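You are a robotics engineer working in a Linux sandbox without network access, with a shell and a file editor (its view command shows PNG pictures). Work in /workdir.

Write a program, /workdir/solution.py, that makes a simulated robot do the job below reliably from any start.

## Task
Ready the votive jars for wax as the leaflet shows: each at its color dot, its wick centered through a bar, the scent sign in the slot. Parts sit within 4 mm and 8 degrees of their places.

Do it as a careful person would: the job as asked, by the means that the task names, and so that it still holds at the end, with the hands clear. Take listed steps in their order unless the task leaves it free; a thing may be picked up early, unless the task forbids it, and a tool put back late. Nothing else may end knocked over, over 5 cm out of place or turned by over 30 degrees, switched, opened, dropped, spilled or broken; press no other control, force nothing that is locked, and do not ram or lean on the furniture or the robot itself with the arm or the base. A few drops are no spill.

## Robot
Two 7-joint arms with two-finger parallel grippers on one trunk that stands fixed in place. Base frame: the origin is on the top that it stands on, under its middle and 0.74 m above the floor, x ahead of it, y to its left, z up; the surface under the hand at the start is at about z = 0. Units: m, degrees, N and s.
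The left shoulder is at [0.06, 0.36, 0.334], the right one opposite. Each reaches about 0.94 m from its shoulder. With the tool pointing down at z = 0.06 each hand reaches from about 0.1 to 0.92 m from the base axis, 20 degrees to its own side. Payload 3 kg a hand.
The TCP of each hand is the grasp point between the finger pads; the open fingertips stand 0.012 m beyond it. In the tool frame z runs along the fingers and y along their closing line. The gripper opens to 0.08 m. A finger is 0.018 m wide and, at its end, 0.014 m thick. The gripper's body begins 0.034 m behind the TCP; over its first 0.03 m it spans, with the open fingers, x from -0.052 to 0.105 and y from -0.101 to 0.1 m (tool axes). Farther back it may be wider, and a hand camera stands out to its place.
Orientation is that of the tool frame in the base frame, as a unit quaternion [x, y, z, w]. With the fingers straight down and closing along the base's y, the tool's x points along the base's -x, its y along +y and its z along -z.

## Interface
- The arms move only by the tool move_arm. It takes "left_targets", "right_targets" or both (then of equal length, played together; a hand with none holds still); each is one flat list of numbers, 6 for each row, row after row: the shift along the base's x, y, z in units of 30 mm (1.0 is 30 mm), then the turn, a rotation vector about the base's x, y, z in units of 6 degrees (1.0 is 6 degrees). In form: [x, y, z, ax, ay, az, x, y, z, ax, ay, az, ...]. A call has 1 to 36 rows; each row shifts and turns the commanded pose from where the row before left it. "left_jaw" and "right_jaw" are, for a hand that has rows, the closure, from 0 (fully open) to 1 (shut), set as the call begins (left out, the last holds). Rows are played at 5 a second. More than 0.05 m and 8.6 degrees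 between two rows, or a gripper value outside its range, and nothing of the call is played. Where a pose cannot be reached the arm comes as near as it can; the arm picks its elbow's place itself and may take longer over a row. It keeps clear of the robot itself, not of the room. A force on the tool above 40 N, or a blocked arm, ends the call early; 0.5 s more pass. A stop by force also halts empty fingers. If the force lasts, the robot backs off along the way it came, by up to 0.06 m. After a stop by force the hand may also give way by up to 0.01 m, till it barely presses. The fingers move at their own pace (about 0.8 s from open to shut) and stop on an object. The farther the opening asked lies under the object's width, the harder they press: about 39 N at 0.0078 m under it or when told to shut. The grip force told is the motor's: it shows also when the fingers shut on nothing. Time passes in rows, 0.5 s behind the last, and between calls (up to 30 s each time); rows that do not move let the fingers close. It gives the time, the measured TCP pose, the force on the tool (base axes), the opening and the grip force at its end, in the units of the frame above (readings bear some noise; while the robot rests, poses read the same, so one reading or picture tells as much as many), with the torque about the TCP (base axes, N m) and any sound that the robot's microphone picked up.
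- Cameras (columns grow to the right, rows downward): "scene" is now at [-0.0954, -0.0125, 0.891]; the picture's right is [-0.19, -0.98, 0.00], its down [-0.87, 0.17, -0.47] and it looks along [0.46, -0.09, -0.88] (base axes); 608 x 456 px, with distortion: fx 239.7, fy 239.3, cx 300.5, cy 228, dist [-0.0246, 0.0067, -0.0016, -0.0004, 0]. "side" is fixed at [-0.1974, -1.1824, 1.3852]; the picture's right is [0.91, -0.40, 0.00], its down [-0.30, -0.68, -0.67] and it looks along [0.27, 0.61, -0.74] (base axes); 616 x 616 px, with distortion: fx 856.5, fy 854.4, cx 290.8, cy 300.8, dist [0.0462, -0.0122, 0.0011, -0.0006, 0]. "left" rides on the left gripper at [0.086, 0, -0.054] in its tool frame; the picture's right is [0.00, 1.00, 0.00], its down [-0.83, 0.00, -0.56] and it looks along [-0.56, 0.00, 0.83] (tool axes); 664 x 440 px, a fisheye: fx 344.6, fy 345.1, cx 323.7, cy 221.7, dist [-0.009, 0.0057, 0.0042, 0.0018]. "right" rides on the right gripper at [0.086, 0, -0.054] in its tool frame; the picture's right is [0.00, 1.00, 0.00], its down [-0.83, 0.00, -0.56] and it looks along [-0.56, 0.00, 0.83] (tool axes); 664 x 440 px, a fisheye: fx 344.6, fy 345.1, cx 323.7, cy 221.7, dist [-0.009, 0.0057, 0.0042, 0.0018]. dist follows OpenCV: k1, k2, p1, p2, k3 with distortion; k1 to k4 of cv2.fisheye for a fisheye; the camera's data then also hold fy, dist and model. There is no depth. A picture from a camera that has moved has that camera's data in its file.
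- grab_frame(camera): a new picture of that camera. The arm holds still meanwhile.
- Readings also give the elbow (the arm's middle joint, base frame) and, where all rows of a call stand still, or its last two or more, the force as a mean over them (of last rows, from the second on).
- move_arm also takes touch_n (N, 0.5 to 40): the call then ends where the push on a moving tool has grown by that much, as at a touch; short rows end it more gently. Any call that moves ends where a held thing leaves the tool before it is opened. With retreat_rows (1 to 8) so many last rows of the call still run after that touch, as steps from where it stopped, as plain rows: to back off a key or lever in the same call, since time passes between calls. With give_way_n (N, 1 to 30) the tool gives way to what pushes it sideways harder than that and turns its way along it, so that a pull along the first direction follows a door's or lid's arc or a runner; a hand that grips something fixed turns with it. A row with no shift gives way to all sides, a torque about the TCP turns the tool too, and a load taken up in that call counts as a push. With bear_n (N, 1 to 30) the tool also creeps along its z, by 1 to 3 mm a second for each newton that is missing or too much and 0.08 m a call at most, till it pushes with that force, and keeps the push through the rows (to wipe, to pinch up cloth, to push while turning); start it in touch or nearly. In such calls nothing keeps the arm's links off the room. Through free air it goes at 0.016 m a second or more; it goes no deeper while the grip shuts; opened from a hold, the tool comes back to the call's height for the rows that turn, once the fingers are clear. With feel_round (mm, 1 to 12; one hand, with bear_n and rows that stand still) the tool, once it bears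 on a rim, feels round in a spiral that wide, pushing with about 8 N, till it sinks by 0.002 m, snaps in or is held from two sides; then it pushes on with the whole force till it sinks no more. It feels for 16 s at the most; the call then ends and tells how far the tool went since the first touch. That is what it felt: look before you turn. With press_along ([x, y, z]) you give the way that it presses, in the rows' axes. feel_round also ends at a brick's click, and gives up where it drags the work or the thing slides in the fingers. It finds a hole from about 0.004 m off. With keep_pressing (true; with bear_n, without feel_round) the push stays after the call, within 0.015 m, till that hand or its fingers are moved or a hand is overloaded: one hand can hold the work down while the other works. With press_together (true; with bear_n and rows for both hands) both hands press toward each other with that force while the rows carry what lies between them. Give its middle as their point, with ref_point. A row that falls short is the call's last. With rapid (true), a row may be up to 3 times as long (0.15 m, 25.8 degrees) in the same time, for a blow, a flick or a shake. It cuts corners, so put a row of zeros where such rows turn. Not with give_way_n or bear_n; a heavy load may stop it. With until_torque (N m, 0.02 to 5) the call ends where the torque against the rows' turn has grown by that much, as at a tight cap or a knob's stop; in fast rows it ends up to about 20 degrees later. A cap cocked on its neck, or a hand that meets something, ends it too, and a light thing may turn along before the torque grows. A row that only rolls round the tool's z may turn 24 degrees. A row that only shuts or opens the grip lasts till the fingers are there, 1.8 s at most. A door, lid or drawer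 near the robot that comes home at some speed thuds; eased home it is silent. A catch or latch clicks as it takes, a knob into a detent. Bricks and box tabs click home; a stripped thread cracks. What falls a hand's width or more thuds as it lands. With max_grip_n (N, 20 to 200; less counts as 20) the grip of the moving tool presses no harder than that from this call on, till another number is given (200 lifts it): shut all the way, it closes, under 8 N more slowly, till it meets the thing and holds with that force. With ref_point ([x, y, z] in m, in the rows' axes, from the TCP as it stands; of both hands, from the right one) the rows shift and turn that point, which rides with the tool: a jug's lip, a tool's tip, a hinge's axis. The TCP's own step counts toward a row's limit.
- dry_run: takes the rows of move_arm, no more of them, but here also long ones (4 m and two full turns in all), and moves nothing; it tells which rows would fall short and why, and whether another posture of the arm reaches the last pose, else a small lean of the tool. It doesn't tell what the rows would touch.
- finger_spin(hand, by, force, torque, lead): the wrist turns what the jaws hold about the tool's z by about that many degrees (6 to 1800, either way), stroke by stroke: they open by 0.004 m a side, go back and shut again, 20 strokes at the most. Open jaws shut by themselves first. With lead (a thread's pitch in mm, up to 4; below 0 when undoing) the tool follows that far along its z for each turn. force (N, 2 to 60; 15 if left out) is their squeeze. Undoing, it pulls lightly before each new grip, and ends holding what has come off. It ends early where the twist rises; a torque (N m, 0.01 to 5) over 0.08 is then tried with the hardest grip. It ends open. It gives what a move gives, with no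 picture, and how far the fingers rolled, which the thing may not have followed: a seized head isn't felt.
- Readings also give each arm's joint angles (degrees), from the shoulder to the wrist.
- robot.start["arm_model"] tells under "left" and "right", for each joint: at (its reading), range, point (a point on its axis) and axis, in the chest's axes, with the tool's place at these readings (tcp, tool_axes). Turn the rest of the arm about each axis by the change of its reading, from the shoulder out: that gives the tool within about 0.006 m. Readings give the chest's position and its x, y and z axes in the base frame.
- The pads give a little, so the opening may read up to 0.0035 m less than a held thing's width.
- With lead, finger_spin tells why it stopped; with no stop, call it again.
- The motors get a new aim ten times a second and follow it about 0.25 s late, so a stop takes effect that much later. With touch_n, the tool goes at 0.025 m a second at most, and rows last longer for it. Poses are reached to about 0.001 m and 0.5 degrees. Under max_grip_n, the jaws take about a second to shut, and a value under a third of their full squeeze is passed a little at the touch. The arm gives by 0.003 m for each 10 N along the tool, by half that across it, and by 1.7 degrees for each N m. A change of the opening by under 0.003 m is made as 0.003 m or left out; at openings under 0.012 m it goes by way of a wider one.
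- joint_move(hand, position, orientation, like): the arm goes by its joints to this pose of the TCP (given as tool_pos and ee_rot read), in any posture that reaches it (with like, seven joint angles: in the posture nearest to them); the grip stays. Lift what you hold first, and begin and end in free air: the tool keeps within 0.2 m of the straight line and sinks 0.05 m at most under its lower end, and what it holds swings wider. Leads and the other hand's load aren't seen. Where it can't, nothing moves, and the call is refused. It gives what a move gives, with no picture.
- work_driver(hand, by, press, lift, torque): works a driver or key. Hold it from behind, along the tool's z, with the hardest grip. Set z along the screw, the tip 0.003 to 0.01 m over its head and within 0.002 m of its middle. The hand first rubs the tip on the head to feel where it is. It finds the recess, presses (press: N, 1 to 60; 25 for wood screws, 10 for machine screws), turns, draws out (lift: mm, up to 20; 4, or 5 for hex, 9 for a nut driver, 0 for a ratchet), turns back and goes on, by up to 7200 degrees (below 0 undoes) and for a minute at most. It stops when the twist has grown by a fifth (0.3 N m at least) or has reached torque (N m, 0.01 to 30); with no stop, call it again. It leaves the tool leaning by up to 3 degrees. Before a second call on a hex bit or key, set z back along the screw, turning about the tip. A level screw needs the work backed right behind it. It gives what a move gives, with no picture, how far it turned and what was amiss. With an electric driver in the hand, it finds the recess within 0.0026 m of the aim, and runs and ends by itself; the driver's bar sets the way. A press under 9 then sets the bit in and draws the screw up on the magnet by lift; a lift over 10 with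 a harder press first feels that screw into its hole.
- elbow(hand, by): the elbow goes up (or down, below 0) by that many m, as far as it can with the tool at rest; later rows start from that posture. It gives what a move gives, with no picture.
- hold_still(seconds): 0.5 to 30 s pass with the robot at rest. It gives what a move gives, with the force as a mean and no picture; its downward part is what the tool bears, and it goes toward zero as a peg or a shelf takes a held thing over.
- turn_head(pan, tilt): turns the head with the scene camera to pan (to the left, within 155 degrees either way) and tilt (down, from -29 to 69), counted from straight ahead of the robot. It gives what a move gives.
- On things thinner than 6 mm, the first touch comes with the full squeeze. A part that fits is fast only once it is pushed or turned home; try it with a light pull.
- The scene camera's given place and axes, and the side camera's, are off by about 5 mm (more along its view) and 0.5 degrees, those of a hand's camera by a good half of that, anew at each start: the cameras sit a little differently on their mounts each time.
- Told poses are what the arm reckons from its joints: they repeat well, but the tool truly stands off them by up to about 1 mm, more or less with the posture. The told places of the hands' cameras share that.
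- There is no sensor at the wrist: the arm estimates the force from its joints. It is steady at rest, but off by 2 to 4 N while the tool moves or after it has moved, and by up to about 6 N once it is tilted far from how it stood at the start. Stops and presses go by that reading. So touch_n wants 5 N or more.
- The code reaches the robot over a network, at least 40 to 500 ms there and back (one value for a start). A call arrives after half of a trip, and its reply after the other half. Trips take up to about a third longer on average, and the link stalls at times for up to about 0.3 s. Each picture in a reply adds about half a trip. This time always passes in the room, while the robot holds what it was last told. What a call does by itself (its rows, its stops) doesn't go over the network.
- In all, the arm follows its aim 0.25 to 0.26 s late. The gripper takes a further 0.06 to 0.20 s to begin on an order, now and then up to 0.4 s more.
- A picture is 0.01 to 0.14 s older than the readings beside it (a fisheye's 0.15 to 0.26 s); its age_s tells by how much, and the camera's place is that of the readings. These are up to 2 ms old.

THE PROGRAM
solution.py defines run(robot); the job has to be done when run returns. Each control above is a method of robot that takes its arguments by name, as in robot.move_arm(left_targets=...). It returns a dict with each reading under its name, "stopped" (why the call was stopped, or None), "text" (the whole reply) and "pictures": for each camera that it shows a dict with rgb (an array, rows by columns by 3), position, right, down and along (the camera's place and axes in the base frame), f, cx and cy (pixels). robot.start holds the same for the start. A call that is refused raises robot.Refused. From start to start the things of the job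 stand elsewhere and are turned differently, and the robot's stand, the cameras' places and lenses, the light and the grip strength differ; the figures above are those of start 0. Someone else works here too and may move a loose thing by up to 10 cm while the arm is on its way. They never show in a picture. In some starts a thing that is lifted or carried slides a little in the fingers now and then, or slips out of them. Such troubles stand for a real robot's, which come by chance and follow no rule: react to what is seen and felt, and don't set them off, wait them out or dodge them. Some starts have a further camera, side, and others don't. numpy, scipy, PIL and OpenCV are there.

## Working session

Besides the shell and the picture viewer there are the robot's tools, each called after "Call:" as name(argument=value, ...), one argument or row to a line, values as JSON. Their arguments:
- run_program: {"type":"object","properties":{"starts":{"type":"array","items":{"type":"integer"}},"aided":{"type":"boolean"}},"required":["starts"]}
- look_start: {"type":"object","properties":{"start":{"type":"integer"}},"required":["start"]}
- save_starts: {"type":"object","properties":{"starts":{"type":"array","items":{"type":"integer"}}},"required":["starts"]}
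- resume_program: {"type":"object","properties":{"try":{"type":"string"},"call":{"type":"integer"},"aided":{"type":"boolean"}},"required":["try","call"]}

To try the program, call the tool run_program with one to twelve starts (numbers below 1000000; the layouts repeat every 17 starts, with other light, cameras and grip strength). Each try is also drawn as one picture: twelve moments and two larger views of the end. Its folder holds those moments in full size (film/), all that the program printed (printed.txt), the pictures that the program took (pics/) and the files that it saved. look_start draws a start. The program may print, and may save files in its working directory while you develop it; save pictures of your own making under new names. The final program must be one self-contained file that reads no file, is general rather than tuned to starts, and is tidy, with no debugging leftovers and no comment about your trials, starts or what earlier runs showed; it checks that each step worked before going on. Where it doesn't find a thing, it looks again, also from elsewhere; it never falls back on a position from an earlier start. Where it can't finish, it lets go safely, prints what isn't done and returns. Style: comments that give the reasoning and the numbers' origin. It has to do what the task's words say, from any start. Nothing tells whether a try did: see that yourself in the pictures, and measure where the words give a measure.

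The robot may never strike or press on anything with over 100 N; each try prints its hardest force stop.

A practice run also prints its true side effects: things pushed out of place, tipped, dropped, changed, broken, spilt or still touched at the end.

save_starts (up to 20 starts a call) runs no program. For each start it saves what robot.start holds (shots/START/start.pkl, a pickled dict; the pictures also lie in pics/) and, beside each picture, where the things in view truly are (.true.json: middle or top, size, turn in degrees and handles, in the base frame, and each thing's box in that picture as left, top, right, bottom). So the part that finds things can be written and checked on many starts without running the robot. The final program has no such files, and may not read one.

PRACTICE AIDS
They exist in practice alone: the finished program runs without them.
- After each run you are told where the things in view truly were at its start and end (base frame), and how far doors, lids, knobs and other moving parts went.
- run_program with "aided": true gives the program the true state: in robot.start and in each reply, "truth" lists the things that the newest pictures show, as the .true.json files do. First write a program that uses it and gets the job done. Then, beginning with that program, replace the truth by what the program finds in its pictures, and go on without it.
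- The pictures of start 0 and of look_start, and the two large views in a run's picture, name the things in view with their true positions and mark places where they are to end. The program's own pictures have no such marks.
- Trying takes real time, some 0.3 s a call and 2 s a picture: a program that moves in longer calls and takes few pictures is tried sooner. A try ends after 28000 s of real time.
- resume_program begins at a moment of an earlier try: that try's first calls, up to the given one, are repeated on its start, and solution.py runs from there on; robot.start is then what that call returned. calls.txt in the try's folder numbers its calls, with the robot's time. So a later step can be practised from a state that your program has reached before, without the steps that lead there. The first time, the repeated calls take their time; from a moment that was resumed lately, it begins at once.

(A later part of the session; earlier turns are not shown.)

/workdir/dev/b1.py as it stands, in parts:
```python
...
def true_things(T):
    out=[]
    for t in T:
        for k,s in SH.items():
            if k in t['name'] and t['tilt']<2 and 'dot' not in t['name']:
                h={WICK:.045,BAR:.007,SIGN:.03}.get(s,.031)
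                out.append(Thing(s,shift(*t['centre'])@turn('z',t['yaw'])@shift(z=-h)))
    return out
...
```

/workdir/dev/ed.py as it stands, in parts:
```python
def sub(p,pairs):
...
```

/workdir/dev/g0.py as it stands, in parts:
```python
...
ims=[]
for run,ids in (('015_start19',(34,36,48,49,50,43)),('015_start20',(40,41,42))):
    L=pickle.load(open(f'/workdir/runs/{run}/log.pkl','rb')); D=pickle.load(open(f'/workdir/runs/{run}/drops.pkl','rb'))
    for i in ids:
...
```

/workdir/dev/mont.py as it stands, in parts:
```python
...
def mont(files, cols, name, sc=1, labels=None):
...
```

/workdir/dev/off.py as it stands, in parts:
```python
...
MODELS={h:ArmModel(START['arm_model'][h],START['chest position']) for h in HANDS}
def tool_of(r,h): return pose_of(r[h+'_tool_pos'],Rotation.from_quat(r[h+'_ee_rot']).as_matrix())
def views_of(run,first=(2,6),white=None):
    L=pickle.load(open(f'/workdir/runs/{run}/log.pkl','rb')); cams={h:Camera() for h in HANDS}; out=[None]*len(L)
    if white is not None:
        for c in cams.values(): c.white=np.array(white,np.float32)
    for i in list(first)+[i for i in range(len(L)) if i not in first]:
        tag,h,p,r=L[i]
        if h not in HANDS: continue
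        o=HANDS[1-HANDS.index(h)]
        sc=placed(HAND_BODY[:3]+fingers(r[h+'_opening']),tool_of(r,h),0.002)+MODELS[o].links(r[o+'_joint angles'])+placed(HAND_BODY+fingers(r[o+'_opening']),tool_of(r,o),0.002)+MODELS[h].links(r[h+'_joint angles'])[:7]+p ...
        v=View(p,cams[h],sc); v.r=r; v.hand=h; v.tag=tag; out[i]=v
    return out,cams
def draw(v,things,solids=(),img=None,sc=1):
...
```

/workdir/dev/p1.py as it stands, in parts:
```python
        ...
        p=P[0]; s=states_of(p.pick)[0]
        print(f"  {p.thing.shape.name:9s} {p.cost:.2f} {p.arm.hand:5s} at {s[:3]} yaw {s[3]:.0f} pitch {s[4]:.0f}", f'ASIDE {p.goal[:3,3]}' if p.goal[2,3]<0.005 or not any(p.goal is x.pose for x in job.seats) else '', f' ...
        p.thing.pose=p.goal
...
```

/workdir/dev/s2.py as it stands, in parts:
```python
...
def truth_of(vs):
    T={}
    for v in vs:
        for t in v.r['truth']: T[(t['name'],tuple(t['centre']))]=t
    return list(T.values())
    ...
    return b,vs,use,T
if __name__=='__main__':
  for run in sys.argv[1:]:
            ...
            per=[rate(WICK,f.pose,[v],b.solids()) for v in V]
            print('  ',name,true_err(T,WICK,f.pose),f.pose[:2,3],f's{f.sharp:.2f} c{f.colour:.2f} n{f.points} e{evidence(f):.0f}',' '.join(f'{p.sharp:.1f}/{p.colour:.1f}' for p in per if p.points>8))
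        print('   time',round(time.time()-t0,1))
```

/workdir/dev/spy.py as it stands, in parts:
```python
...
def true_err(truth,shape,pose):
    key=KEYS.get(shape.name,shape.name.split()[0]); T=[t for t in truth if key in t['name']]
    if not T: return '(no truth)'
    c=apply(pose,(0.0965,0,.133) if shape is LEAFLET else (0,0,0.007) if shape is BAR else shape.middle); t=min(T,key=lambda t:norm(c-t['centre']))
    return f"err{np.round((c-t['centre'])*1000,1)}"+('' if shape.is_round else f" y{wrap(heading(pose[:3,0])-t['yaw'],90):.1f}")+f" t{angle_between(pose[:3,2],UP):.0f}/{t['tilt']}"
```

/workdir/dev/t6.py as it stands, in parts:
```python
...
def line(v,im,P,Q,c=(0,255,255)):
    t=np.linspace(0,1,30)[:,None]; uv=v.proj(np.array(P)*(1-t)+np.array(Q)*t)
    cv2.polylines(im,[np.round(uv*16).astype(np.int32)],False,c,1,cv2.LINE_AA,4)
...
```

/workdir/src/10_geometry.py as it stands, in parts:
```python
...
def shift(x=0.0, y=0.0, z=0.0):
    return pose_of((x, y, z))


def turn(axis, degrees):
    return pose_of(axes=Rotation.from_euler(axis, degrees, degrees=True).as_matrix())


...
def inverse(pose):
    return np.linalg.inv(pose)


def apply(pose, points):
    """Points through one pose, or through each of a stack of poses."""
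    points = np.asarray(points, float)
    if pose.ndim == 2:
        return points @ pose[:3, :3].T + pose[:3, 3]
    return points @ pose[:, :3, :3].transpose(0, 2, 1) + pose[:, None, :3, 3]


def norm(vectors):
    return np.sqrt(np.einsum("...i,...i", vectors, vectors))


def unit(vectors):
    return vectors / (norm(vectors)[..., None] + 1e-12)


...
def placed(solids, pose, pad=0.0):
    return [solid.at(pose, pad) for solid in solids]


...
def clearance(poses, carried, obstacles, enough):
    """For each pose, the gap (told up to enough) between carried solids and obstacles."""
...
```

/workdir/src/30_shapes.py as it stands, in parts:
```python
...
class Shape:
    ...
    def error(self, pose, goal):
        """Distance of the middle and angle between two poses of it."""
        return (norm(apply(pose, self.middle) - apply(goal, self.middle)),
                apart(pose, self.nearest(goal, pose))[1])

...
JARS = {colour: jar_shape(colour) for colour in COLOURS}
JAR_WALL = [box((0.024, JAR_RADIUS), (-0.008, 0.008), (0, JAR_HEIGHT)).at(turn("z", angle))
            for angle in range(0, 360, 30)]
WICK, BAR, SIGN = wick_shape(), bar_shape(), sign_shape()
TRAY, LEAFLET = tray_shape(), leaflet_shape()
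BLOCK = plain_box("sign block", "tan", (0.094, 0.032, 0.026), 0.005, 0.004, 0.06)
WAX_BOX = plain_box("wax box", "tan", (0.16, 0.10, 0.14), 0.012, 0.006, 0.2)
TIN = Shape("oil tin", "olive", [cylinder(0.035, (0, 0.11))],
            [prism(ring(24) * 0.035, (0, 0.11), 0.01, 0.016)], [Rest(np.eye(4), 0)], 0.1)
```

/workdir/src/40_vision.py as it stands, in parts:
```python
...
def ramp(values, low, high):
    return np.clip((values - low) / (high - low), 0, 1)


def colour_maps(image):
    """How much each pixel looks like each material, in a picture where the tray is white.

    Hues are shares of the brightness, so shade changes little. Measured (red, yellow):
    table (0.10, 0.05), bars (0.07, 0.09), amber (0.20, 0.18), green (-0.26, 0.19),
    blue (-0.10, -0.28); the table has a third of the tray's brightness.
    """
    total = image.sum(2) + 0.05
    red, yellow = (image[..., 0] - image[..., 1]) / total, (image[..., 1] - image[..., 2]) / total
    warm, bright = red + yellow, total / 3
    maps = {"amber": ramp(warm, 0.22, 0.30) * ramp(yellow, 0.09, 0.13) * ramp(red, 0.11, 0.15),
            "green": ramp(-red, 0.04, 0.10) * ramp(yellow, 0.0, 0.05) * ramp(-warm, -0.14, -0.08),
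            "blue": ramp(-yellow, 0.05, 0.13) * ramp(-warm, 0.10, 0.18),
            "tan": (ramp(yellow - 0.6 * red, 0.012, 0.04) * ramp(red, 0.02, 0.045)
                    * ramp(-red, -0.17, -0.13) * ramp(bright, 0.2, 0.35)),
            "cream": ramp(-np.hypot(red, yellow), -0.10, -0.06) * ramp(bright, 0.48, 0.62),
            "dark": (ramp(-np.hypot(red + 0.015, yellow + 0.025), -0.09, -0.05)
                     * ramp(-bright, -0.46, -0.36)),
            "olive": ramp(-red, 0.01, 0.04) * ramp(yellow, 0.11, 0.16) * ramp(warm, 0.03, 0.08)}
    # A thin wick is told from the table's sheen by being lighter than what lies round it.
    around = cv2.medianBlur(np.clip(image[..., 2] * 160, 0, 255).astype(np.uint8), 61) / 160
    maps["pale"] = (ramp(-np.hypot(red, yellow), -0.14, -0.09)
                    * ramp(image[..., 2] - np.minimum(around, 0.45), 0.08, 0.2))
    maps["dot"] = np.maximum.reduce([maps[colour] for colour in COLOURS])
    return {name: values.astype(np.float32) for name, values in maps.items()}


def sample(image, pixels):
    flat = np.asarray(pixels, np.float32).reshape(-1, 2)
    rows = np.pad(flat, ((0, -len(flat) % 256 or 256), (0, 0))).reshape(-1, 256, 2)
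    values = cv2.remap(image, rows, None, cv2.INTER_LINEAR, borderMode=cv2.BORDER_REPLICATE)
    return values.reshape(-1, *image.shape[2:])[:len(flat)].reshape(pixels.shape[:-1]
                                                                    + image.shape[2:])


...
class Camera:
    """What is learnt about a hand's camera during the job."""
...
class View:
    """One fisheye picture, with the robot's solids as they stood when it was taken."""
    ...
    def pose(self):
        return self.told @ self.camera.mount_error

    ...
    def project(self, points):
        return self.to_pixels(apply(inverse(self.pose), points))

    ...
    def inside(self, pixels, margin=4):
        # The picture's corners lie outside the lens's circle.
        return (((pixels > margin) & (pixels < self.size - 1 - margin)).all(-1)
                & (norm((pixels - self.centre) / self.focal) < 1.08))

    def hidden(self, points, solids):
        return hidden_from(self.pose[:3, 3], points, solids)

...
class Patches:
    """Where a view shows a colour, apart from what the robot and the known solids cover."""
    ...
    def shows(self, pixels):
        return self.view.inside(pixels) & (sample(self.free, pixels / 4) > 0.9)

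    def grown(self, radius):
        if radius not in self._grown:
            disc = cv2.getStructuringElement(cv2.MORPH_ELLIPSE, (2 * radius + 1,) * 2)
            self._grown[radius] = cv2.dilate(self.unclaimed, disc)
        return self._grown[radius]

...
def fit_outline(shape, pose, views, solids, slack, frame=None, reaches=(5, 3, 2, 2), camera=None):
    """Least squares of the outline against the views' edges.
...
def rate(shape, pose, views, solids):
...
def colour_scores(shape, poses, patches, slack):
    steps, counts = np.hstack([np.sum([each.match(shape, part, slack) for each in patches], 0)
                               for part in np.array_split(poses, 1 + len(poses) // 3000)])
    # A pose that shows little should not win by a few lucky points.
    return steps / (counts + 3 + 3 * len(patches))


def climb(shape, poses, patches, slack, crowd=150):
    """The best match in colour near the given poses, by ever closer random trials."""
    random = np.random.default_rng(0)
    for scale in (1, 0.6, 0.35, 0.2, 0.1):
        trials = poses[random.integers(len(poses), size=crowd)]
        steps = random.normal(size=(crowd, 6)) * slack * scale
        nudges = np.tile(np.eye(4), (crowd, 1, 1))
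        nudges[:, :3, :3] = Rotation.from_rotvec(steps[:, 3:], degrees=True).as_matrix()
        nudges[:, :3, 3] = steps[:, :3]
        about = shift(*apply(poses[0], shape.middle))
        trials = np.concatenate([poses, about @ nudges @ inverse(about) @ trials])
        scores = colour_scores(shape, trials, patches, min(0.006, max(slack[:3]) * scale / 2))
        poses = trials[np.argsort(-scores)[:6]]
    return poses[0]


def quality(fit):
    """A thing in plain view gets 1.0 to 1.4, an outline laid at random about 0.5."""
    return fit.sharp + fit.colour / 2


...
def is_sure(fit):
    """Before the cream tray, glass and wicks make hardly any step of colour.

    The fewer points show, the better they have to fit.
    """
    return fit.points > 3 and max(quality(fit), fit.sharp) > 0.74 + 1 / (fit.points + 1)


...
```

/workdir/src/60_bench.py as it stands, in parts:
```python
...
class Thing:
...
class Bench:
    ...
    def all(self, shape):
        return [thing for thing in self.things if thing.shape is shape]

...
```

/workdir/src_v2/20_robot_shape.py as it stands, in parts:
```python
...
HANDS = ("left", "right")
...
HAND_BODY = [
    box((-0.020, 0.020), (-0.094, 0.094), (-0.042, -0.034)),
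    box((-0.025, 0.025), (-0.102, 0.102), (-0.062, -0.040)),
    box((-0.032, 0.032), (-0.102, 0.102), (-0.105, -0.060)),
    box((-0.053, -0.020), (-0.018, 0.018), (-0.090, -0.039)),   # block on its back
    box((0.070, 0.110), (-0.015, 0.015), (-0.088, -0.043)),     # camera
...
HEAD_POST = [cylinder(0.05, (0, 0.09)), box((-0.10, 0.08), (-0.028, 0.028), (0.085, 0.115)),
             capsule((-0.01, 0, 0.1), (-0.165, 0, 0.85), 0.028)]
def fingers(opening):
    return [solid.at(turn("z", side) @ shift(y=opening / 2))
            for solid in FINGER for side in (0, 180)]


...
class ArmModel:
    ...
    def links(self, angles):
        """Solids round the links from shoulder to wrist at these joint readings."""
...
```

View /workdir/v/m.png

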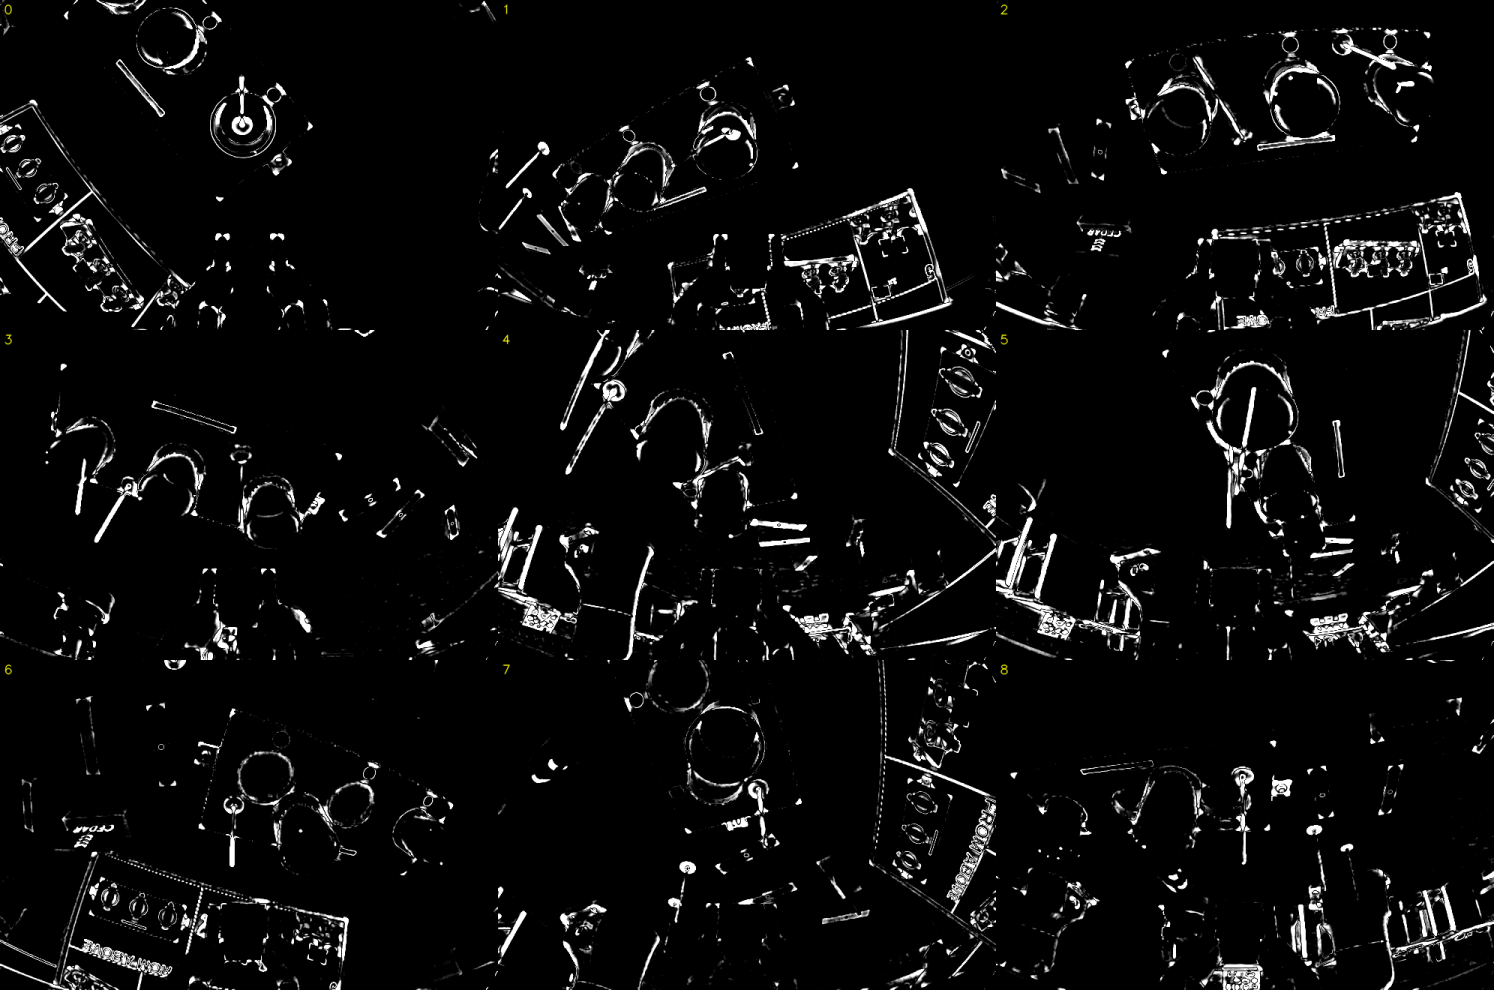

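```bash
cd /workdir/dev; cat ed.py; python3 - <<'E'
from ed import sub
sub('40_vision.py',[
('''    around = cv2.medianBlur(np.clip(image[..., 2] * 160, 0, 255).astype(np.uint8), 61) / 160
    maps["pale"] = (ramp(-np.hypot(red, yellow), -0.14, -0.09)
                    * ramp(image[..., 2] - np.minimum(around, 0.45), 0.08, 0.2))
''','''    # Before the tray, which is as light, it only stands out as a thin line.
    blue, greyish = image[..., 2], ramp(-np.hypot(red, yellow), -0.14, -0.09)
    around, beside = (cv2.medianBlur(np.clip(blue * 160, 0, 255).astype(np.uint8), width) / 160
                      for width in (61, 15))
    maps["pale"] = greyish * ramp(blue - np.minimum(around, 0.45), 0.08, 0.2)
    maps["thin"] = greyish * ramp(np.abs(blue - beside), 0.04, 0.12) * ramp(blue, 0.3, 0.42)
'''),
(('def climb(','def quality('),'''def shaken(shape, poses, slack, random):
    """The poses, each shifted and turned about its middle at random by about slack."""
    steps, result = random.normal(size=(len(poses), 6)) * slack, poses.copy()
    result[:, :3, :3] = Rotation.from_rotvec(steps[:, 3:], degrees=True).as_matrix() @ poses[:, :3, :3]
    result[:, :3, 3] += steps[:, :3] + (poses - result)[:, :3, :3] @ shape.middle
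    return result


def climb(shape, poses, patches, slack, crowd=150):
    """The best match in colour near the given poses, by ever closer random trials."""
    random = np.random.default_rng(0)
    for scale in (1, 0.6, 0.35, 0.2, 0.1):
        trials = shaken(shape, poses[random.integers(len(poses), size=crowd)], slack * scale, random)
        trials = np.concatenate([poses, trials])
        scores = colour_scores(shape, trials, patches, min(0.006, max(slack[:3]) * scale / 2))
        poses = trials[np.argsort(-scores)[:6]]
    return poses[0]


'''),
])
open('/workdir/src/40_vision.py','a').write('''

def candidates_anyhow(shape, patches, solids, centre):
    """Poses, in any attitude near a point, that fill room where the views agree on the colour."""
    cell, random = 0.004, np.random.default_rng(0)
    corner, counts = np.r_[centre[:2] - 0.18, 0.002], np.array([90, 90, 30])
    points, votes = corner + cell * np.indices(counts).reshape(3, -1).T, 0
    for each in patches:
        pixels = each.view.project(points)
        seen = each.shows(pixels) & ~each.view.hidden(points, solids)
        votes += seen * (2 * sample(each.grown(3), pixels) - 1)
    anchors, votes = points[votes > 1.2], votes.reshape(counts)
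    if not len(anchors):
        return np.zeros((0, 4, 4))
    core = np.vstack([apply(solid.pose, solid.samples) for solid in shape.solids])
    core = shape.middle + 0.9 * (core[::max(1, len(core) // 20)] - shape.middle)

    def score(poses):
        cells = ((apply(poses, core) - corner) / cell).round().astype(int)
        within = cells.clip(0, counts - 1)
        return np.where((cells == within).all(2), votes[tuple(within.T)].T, -1).mean(1)

    poses = np.tile(np.eye(4), (60000, 1, 1))
    poses[:, :3, :3] = Rotation.from_quat(random.normal(size=(len(poses), 4))).as_matrix()
    poses[:, :3, 3] = random.choice(anchors, len(poses)) - np.einsum(
        "nij,nj->ni", poses[:, :3, :3], random.choice(core, len(poses)))
    poses = poses[np.argsort(-score(poses))[:400]]
    for scale in (1, 1, 0.6, 0.6, 0.3, 0.3):
        slack = scale * np.array([0.005] * 3 + [10] * 3)
        trials = np.array([poses] + [shaken(shape, poses, slack, random) for _ in range(30)])
        poses = trials[np.argmax([score(each) for each in trials], 0), np.arange(len(poses))]
    return poses[np.argsort(-score(poses))]


def search_anyhow(shape, views, solids, alike, centre):
    """The best fit, if any, of a shape that has fallen on or against other things near a point.

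    alike are the known solids of its own colour.
    """
    if shape is WICK:
        shape = copy.copy(shape)
        shape.colour = "thin"
    patches = [Patches(view, shape.colour, alike) for view in views]
    poses, fits = candidates_anyhow(shape, patches, solids, centre), []

    def is_propped(poses, play):
        """It has to touch something and to be sunk into nothing."""
        return np.abs(clearance(poses, shape.solids, solids, 0.02)) < play

    poses = list(poses[is_propped(poses, 0.007)] if len(poses) else [])
    while poses and len(fits) < 20:
        slack, first = np.array([0.003] * 3 + [5] * 3), poses[0]
        fits.append(fit_outline(shape, climb(shape, first[None], patches, slack, crowd=60), views,
                                solids, slack, reaches=(7, 5, 3, 2)))
        poses = [pose for pose in poses if np.any(np.greater(shape.error(pose, first), (0.01, 20)))]
    DBG.extend(fits)
    fits = [fit for fit in fits if is_sure(fit) and fit.points > 40 and is_propped(fit.pose[None], 0.003)[0]]
    return sorted(fits, key=evidence)[-1:]
''')
E
cat > g1.py <<'E'
from s2 import *
import off
off.DBG=[]
ALL={s.name:s for s in [*JARS.values(),WICK,BAR,SIGN,TRAY,LEAFLET,BLOCK,WAX_BOX,TIN]}
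TABLE=off.TABLE
def mk(L,i,cams):
    tag,h,p,r=L[i]; o=HANDS[1-HANDS.index(h)]
    sc=placed(HAND_BODY[:3]+fingers(r[h+'_opening']),tool_of(r,h),0.002)+MODELS[o].links(r[o+'_joint angles'])+placed(HAND_BODY+fingers(r[o+'_opening']),tool_of(r,o),0.002)+MODELS[h].links(r[h+'_joint angles'])[:7]+placed(MODELS[h].pedestal+MODELS[o].pedestal+HEAD_POST,np.eye(4),0.006)
    v=View(p,cams[h],sc); v.r=r; v.hand=h; return v
def hollow(things):
    return [s for t in things for s in (placed(JAR_WALL,t.pose) if t.shape in JARS.values() else t.solids())]+[TABLE]
if __name__=='__main__':
  ims=[];lab=[]
  for run in ('015_start19','015_start20'):
    L=pickle.load(open(f'/workdir/runs/{run}/log.pkl','rb')); D=pickle.load(open(f'/workdir/runs/{run}/drops.pkl','rb')); extra=[]
    for d in D:
        cams={}
        for h in HANDS: cams[h]=Camera(); cams[h].mount_error,cams[h].white=d['cams'][h]
        V=[mk(L,i,cams) for i in range(d['first'],d['last'])]; T=truth_of(V); shape=ALL[d['shape']]
        things=[Thing(ALL[n],p) for n,p in d['things']]+extra
        t0=time.time(); off.DBG.clear()
        fits=search_anyhow(shape,V,hollow(things),[s for t in things if t.shape.colour==shape.colour for s in t.solids()],apply(d['pose'],shape.middle))
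        print(run[-2:],d['tag'],f'{time.time()-t0:.0f}s',len(off.DBG),[(true_err(T,shape,f.pose),f's{f.sharp:.2f} c{f.colour:.2f} n{f.points}') for f in fits])
        if not fits or '-v' in sys.argv:
            for f in sorted(off.DBG,key=evidence)[::-1][:4]: print('      ',true_err(T,shape,f.pose),f's{f.sharp:.2f} c{f.colour:.2f} n{f.points}',clearance(f.pose[None],shape.solids,hollow(things),0.02))
        extra+=[Thing(shape,f.pose) for f in fits]
        for f in sorted(off.DBG,key=evidence)[::-1][:1] if not fits else fits:
            v=max(V,key=lambda v:rate(shape,f.pose,[v],hollow(things)).points); x,y=v.project(apply(f.pose,shape.middle)).astype(int).clip((100,100),(564,340))
            ims.append(draw(v,[(shape,f.pose)],hollow(things),sc=2)[2*y-200:2*y+200,2*x-200:2*x+200]); lab.append(d['tag'])
  mont(ims,5,'/workdir/v/m.png',0.8,lab)
E
python3 g1.py
```

```text
def sub(p,pairs):
    p='/workdir/src/'+p; s=open(p).read()
    for a,b in pairs:
        if isinstance(a,tuple):
            i=s.index(a[0]); j=s.index(a[1],i) if a[1] else len(s); s=s[:i]+b+s[j:]
        else:
            assert s.count(a)==1,(p,a,s.count(a)); s=s.replace(a,b)
    open(p,'w').write(s)
19 wick in jar 7s 20 []
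       err[0.5 0.2 0.3] t28/28 s0.84 c0.65 n161 [-0.004]
       err[12.1 -5.6  3.6] t28/28 s0.52 c0.35 n141 [-0.001]
       err[-3.7 -5.1  3. ] t36/28 s0.49 c0.33 n166 [0.]
       err[-11.4  42.2 -46.2] t116/28 s0.49 c0.31 n68 [-0.01]
19 wick tray front 8s 20 [('err[-0.3  0.7 -0.3] t0/0', 's0.82 c0.69 n152')]
19 wick tray back 7s 12 []
       err[216.4  -5.8   5.7] t134/28 s0.54 c0.22 n115 [-0.004]
       err[210.6 -34.4   7.7] t153/28 s0.54 c0.22 n113 [-0.002]
       err[216.4 -22.8  -2.1] t155/28 s0.48 c0.26 n103 [-0.012]
       err[204.5 -30.5  18.7] t140/28 s0.51 c0.15 n119 [0.005]
19 bar on jar 7s 20 [('err[-1.1 -0.7  0.7] y-0.2 t1/0', 's0.94 c0.93 n250')]
19 bar into jar 7s 20 [('err[-0.2  1.4  2.7] y0.2 t130/180', 's0.58 c0.66 n212')]
19 sign tray 8s 20 [('err[ 0.1 -1.   0.3] y0.6 t21/22', 's0.94 c0.94 n307')]
20 jar half recess 5s 1 []
       err[-10.7  -2.3  16.9] t116/17 s0.27 c0.25 n248 [0.004]
20 jar tray edge 5s 19 [('err[-0.9  0.5  1.7] t88/90', 's0.69 c0.91 n383')]
20 jar tray top 5s 14 [('err[-0.2  2.9  3. ] t174/0', 's0.61 c0.33 n186')]
20 wick bare tray 6s 20 [('err[-0.7  0.2  0. ] t0/0', 's0.84 c0.49 n193')]
20 wick edge 6s 20 [('err[-0.8  0.5  0.1] t97/96', 's0.90 c0.73 n205')]
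20 wick table 5s 20 [('err[-1.5  0.2 -1.8] t1/0', 's0.94 c0.55 n84')]
20 bar tray 6s 19 [('err[-1.3  0.4 -0.9] y-0.5 t0/0', 's0.97 c0.73 n235')]
20 sign table 6s 20 [('err[0.1 0.1 1.5] y-0.0 t67/67', 's0.92 c0.81 n322')]
```

```bash
cd /workdir/dev; python3 - <<'E'
from ed import sub
sub('40_vision.py',[
(('def search_anyhow(',None),'''def search_anyhow(shape, views, solids, masks, centre):
    """The best fit, if any, of a shape that has fallen on or against other things near a point.

    Colour is disregarded where one of the masks (solids) shows.
    """
    if shape is WICK:
        shape = copy.copy(shape)
        shape.colour = "thin"
    patches = [Patches(view, shape.colour, masks) for view in views]
    slack, fits = np.array([0.003] * 3 + [5] * 3), []

    def fitted(pose):
        return fit_outline(shape, climb(shape, pose[None], patches, slack, crowd=60), views,
                           solids, slack, reaches=(7, 5, 3, 2))

    def touches(pose, play):
        return clearance(pose[None], shape.solids, solids, 0.02)[0] < play

    poses = list(candidates_anyhow(shape, patches, solids, centre))
    while poses and len(fits) < 16:
        first = poses[0]
        fits += [fitted(first)] if touches(first, 0.008) else []
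        poses = [pose for pose in poses if np.any(np.greater(shape.error(pose, first), (0.01, 20)))]
    # Colour tells where it is better than which way round.
    about = shift(*shape.middle)
    for fit in sorted(fits, key=evidence)[-2:]:
        fits += [fitted(fit.pose @ about @ turn(axis, angle) @ inverse(about))
                 for axis in "xy" for angle in range(45, 360, 45)]
    DBG.extend(fits)
    return sorted((fit for fit in fits if is_sure(fit) and fit.points > 40 and touches(fit.pose, 0.004)),
                  key=evidence)[-1:]
''')])
E
sed -i 's/if t.shape.colour==shape.colour for/if t.shape not in (TRAY,*JARS.values()) for/' g1.py; python3 g1.py
```

```text
19 wick in jar 8s 44 [('err[0.5 0.3 0.2] t28/28', 's0.87 c0.65 n161')]
19 wick tray front 8s 44 [('err[-0.3  0.7 -0.3] t0/0', 's0.86 c0.68 n152')]
19 wick tray back 9s 44 [('err[-0.9 -0.2 -1.3] t96/96', 's0.87 c0.38 n180')]
19 bar on jar 8s 44 [('err[-1.1 -0.7  0.7] y-0.2 t1/0', 's0.94 c0.93 n250')]
19 bar into jar 9s 44 [('err[-0.  -0.8  0.8] y-0.2 t177/180', 's0.97 c0.79 n242')]
19 sign tray 8s 44 [('err[ 0.1 -1.   0.3] y0.6 t159/22', 's0.94 c0.95 n306')]
20 jar half recess 7s 44 []
       err[-6.   1.  -3.2] t6/17 s0.54 c0.35 n420 [-0.011]
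       err[-1.3 -0.1  4. ] t26/17 s0.45 c0.30 n450 [-0.011]
       err[-12.7  -0.1  -4. ] t21/17 s0.36 c0.43 n432 [-0.011]
       err[-11.5   3.7  -1.1] t14/17 s0.35 c0.44 n413 [-0.011]
20 jar tray edge 6s 44 [('err[-0.9  0.5  1.7] t88/90', 's0.69 c0.91 n383')]
20 jar tray top 6s 44 [('err[-0.9 -1.2  4.4] t177/0', 's0.70 c0.34 n192')]
20 wick bare tray 7s 44 [('err[-0.7  0.2  0. ] t0/0', 's0.87 c0.49 n193')]
20 wick edge 8s 44 [('err[-0.8  0.5  0. ] t97/96', 's0.92 c0.73 n203')]
20 wick table 6s 44 [('err[-1.5  0.2 -1.8] t1/0', 's0.94 c0.55 n84')]
20 bar tray 8s 44 [('err[-1.3  0.4 -1. ] y-0.5 t0/0', 's0.97 c0.73 n234')]
20 sign table 7s 44 [('err[0.1 0.  1.6] y-0.1 t113/67', 's0.91 c0.81 n322')]
```

View /workdir/v/m.png

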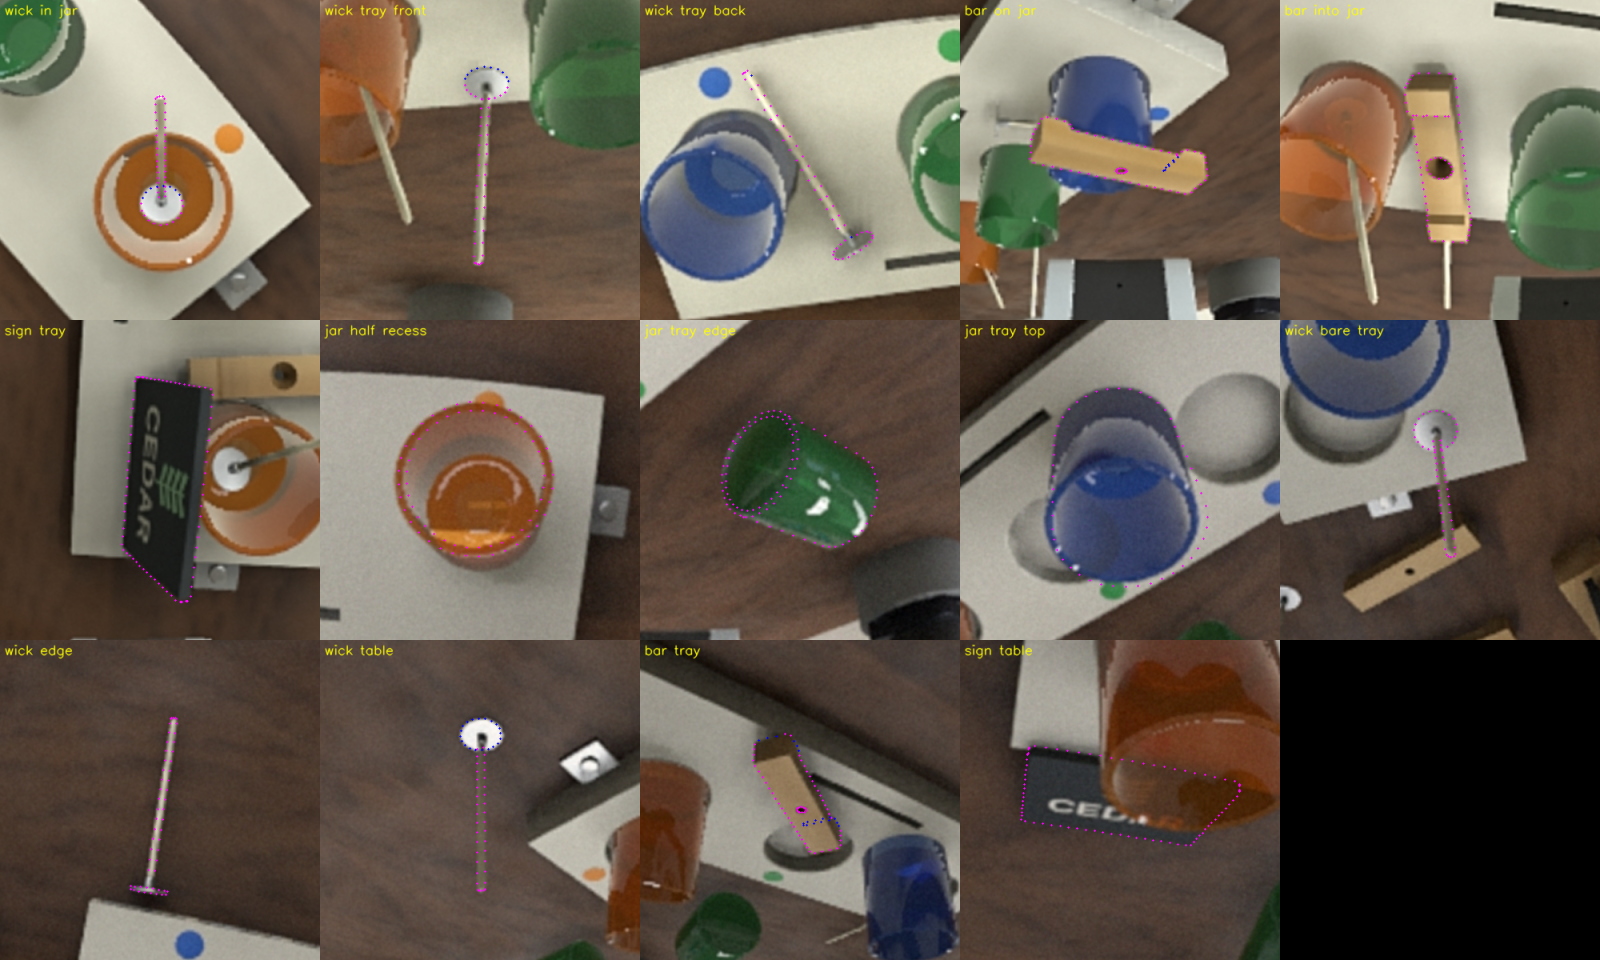

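```bash
cd /workdir/dev; python3 - <<'E'
from ed import sub
sub('40_vision.py',[
(('    slack, fits = np.array([0.003] * 3 + [5] * 3), []',None),'''    slack, random, fits = np.array([0.003] * 3 + [5] * 3), np.random.default_rng(0), []

    def fitted(pose):
        return fit_outline(shape, pose, views, solids, slack, reaches=(8, 5, 3, 2))

    def touches(pose, play):
        return clearance(pose[None], shape.solids, solids, 0.02)[0] < play

    poses = list(candidates_anyhow(shape, patches, solids, centre))
    while poses and len(fits) < 16:
        first = poses[0]
        if touches(first, 0.008):
            fits.append(fitted(climb(shape, first[None], patches, slack, crowd=60)))
        poses = [pose for pose in poses if np.any(np.greater(shape.error(pose, first), (0.01, 20)))]
    # Colour tells where it is better than which way round, so the edges have the last word.
    about = shift(*shape.middle)
    flips = about @ [turn(axis, angle) for axis in "xy" for angle in range(45, 360, 45)] @ inverse(about)
    for _ in range(3 if fits else 0):
        fits += map(fitted, max(fits, key=evidence).pose @ flips)
        fits += map(fitted, shaken(shape, np.array([max(fits, key=evidence).pose] * 16), slack, random))
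    DBG.extend(fits)
    return sorted((fit for fit in fits if is_sure(fit) and fit.points > 40 and touches(fit.pose, 0.004)),
                  key=evidence)[-1:]
''')])
E
python3 g1.py
```

```text
19 wick in jar 9s 106 [('err[-0.  -0.5  1.9] t28/28', 's0.85 c0.67 n168')]
19 wick tray front 10s 106 [('err[-0.3  0.6 -0.3] t0/0', 's0.86 c0.69 n153')]
19 wick tray back 9s 106 [('err[-0.9 -0.2 -1.4] t97/96', 's0.88 c0.38 n178')]
19 bar on jar 9s 106 [('err[-1.1 -0.7  0.7] y-0.2 t1/0', 's0.94 c0.93 n250')]
19 bar into jar 11s 106 [('err[ 0.  -0.8  0.8] y-0.2 t177/180', 's0.97 c0.79 n242')]
19 sign tray 11s 106 [('err[ 0.1 -1.   0.3] y0.6 t159/22', 's0.94 c0.95 n306')]
20 jar half recess 9s 106 [('err[0.1 0.2 2.1] t17/17', 's0.89 c0.27 n435')]
20 jar tray edge 8s 106 [('err[-0.3  0.7  2.1] t89/90', 's0.72 c0.91 n385')]
20 jar tray top 9s 106 [('err[-0.3  0.2  2.1] t0/0', 's0.93 c0.32 n474')]
20 wick bare tray 10s 106 [('err[-0.6  0.2  0. ] t0/0', 's0.89 c0.49 n192')]
20 wick edge 10s 106 [('err[-0.8  0.5  0. ] t97/96', 's0.93 c0.73 n204')]
20 wick table 9s 106 [('err[-1.3  0.2 -0.2] t1/0', 's0.85 c0.63 n128')]
20 bar tray 9s 106 [('err[-1.3  0.4 -0.9] y-0.5 t0/0', 's0.97 c0.73 n235')]
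20 sign table 9s 106 [('err[0.1 0.1 1.5] y-0.1 t114/67', 's0.96 c0.89 n292')]
```

```bash
cd /workdir/dev; cat > g2.py <<'E'
from g1 import *
ims=[];lab=[]
for run in ['016_start0','016_start1','016_start5','016_start7','016_start8','014_start2','014_start4','013_start3','013_start10']:
    L=pickle.load(open(f'/workdir/runs/{run}/log.pkl','rb')); cams={h:Camera() for h in HANDS}; mk(L,0,cams); mk(L,8,cams)
    best=None
    for i in list(range(4,16))+list(range(len(L)-3,len(L))):
        v=mk(L,i,cams)
        for t in true_things(v.r['truth']) if 0 else [Thing(SIGN,shift(*t['centre'])@turn('z',t['yaw'])@shift(z=-.03)) for t in v.r['truth'] if t['name']=='scent sign']:
            e=apply(inverse(t.pose),v.pose[:3,3]); m=abs(unit(e)[1])/norm(e)
            if v.inside(v.project(t.middle),50) and (best is None or m>best[0]): best=(m,v,t,np.sign(e[1]))
    m,v,t,s=best
    X,Z=np.meshgrid(np.linspace(-.045,.045,270),np.linspace(.065,-.005,210))
    im=sample(v.picture['rgb'],v.project(apply(t.pose,np.stack([-s*X,0*X+s*.0025,Z],-1))))
    ims.append(im[:,:,::-1].copy()); lab.append(run)
mont(ims,5,'/workdir/v/m.png',1,lab)
E
python3 g2.py
```

```text
(no output)
```

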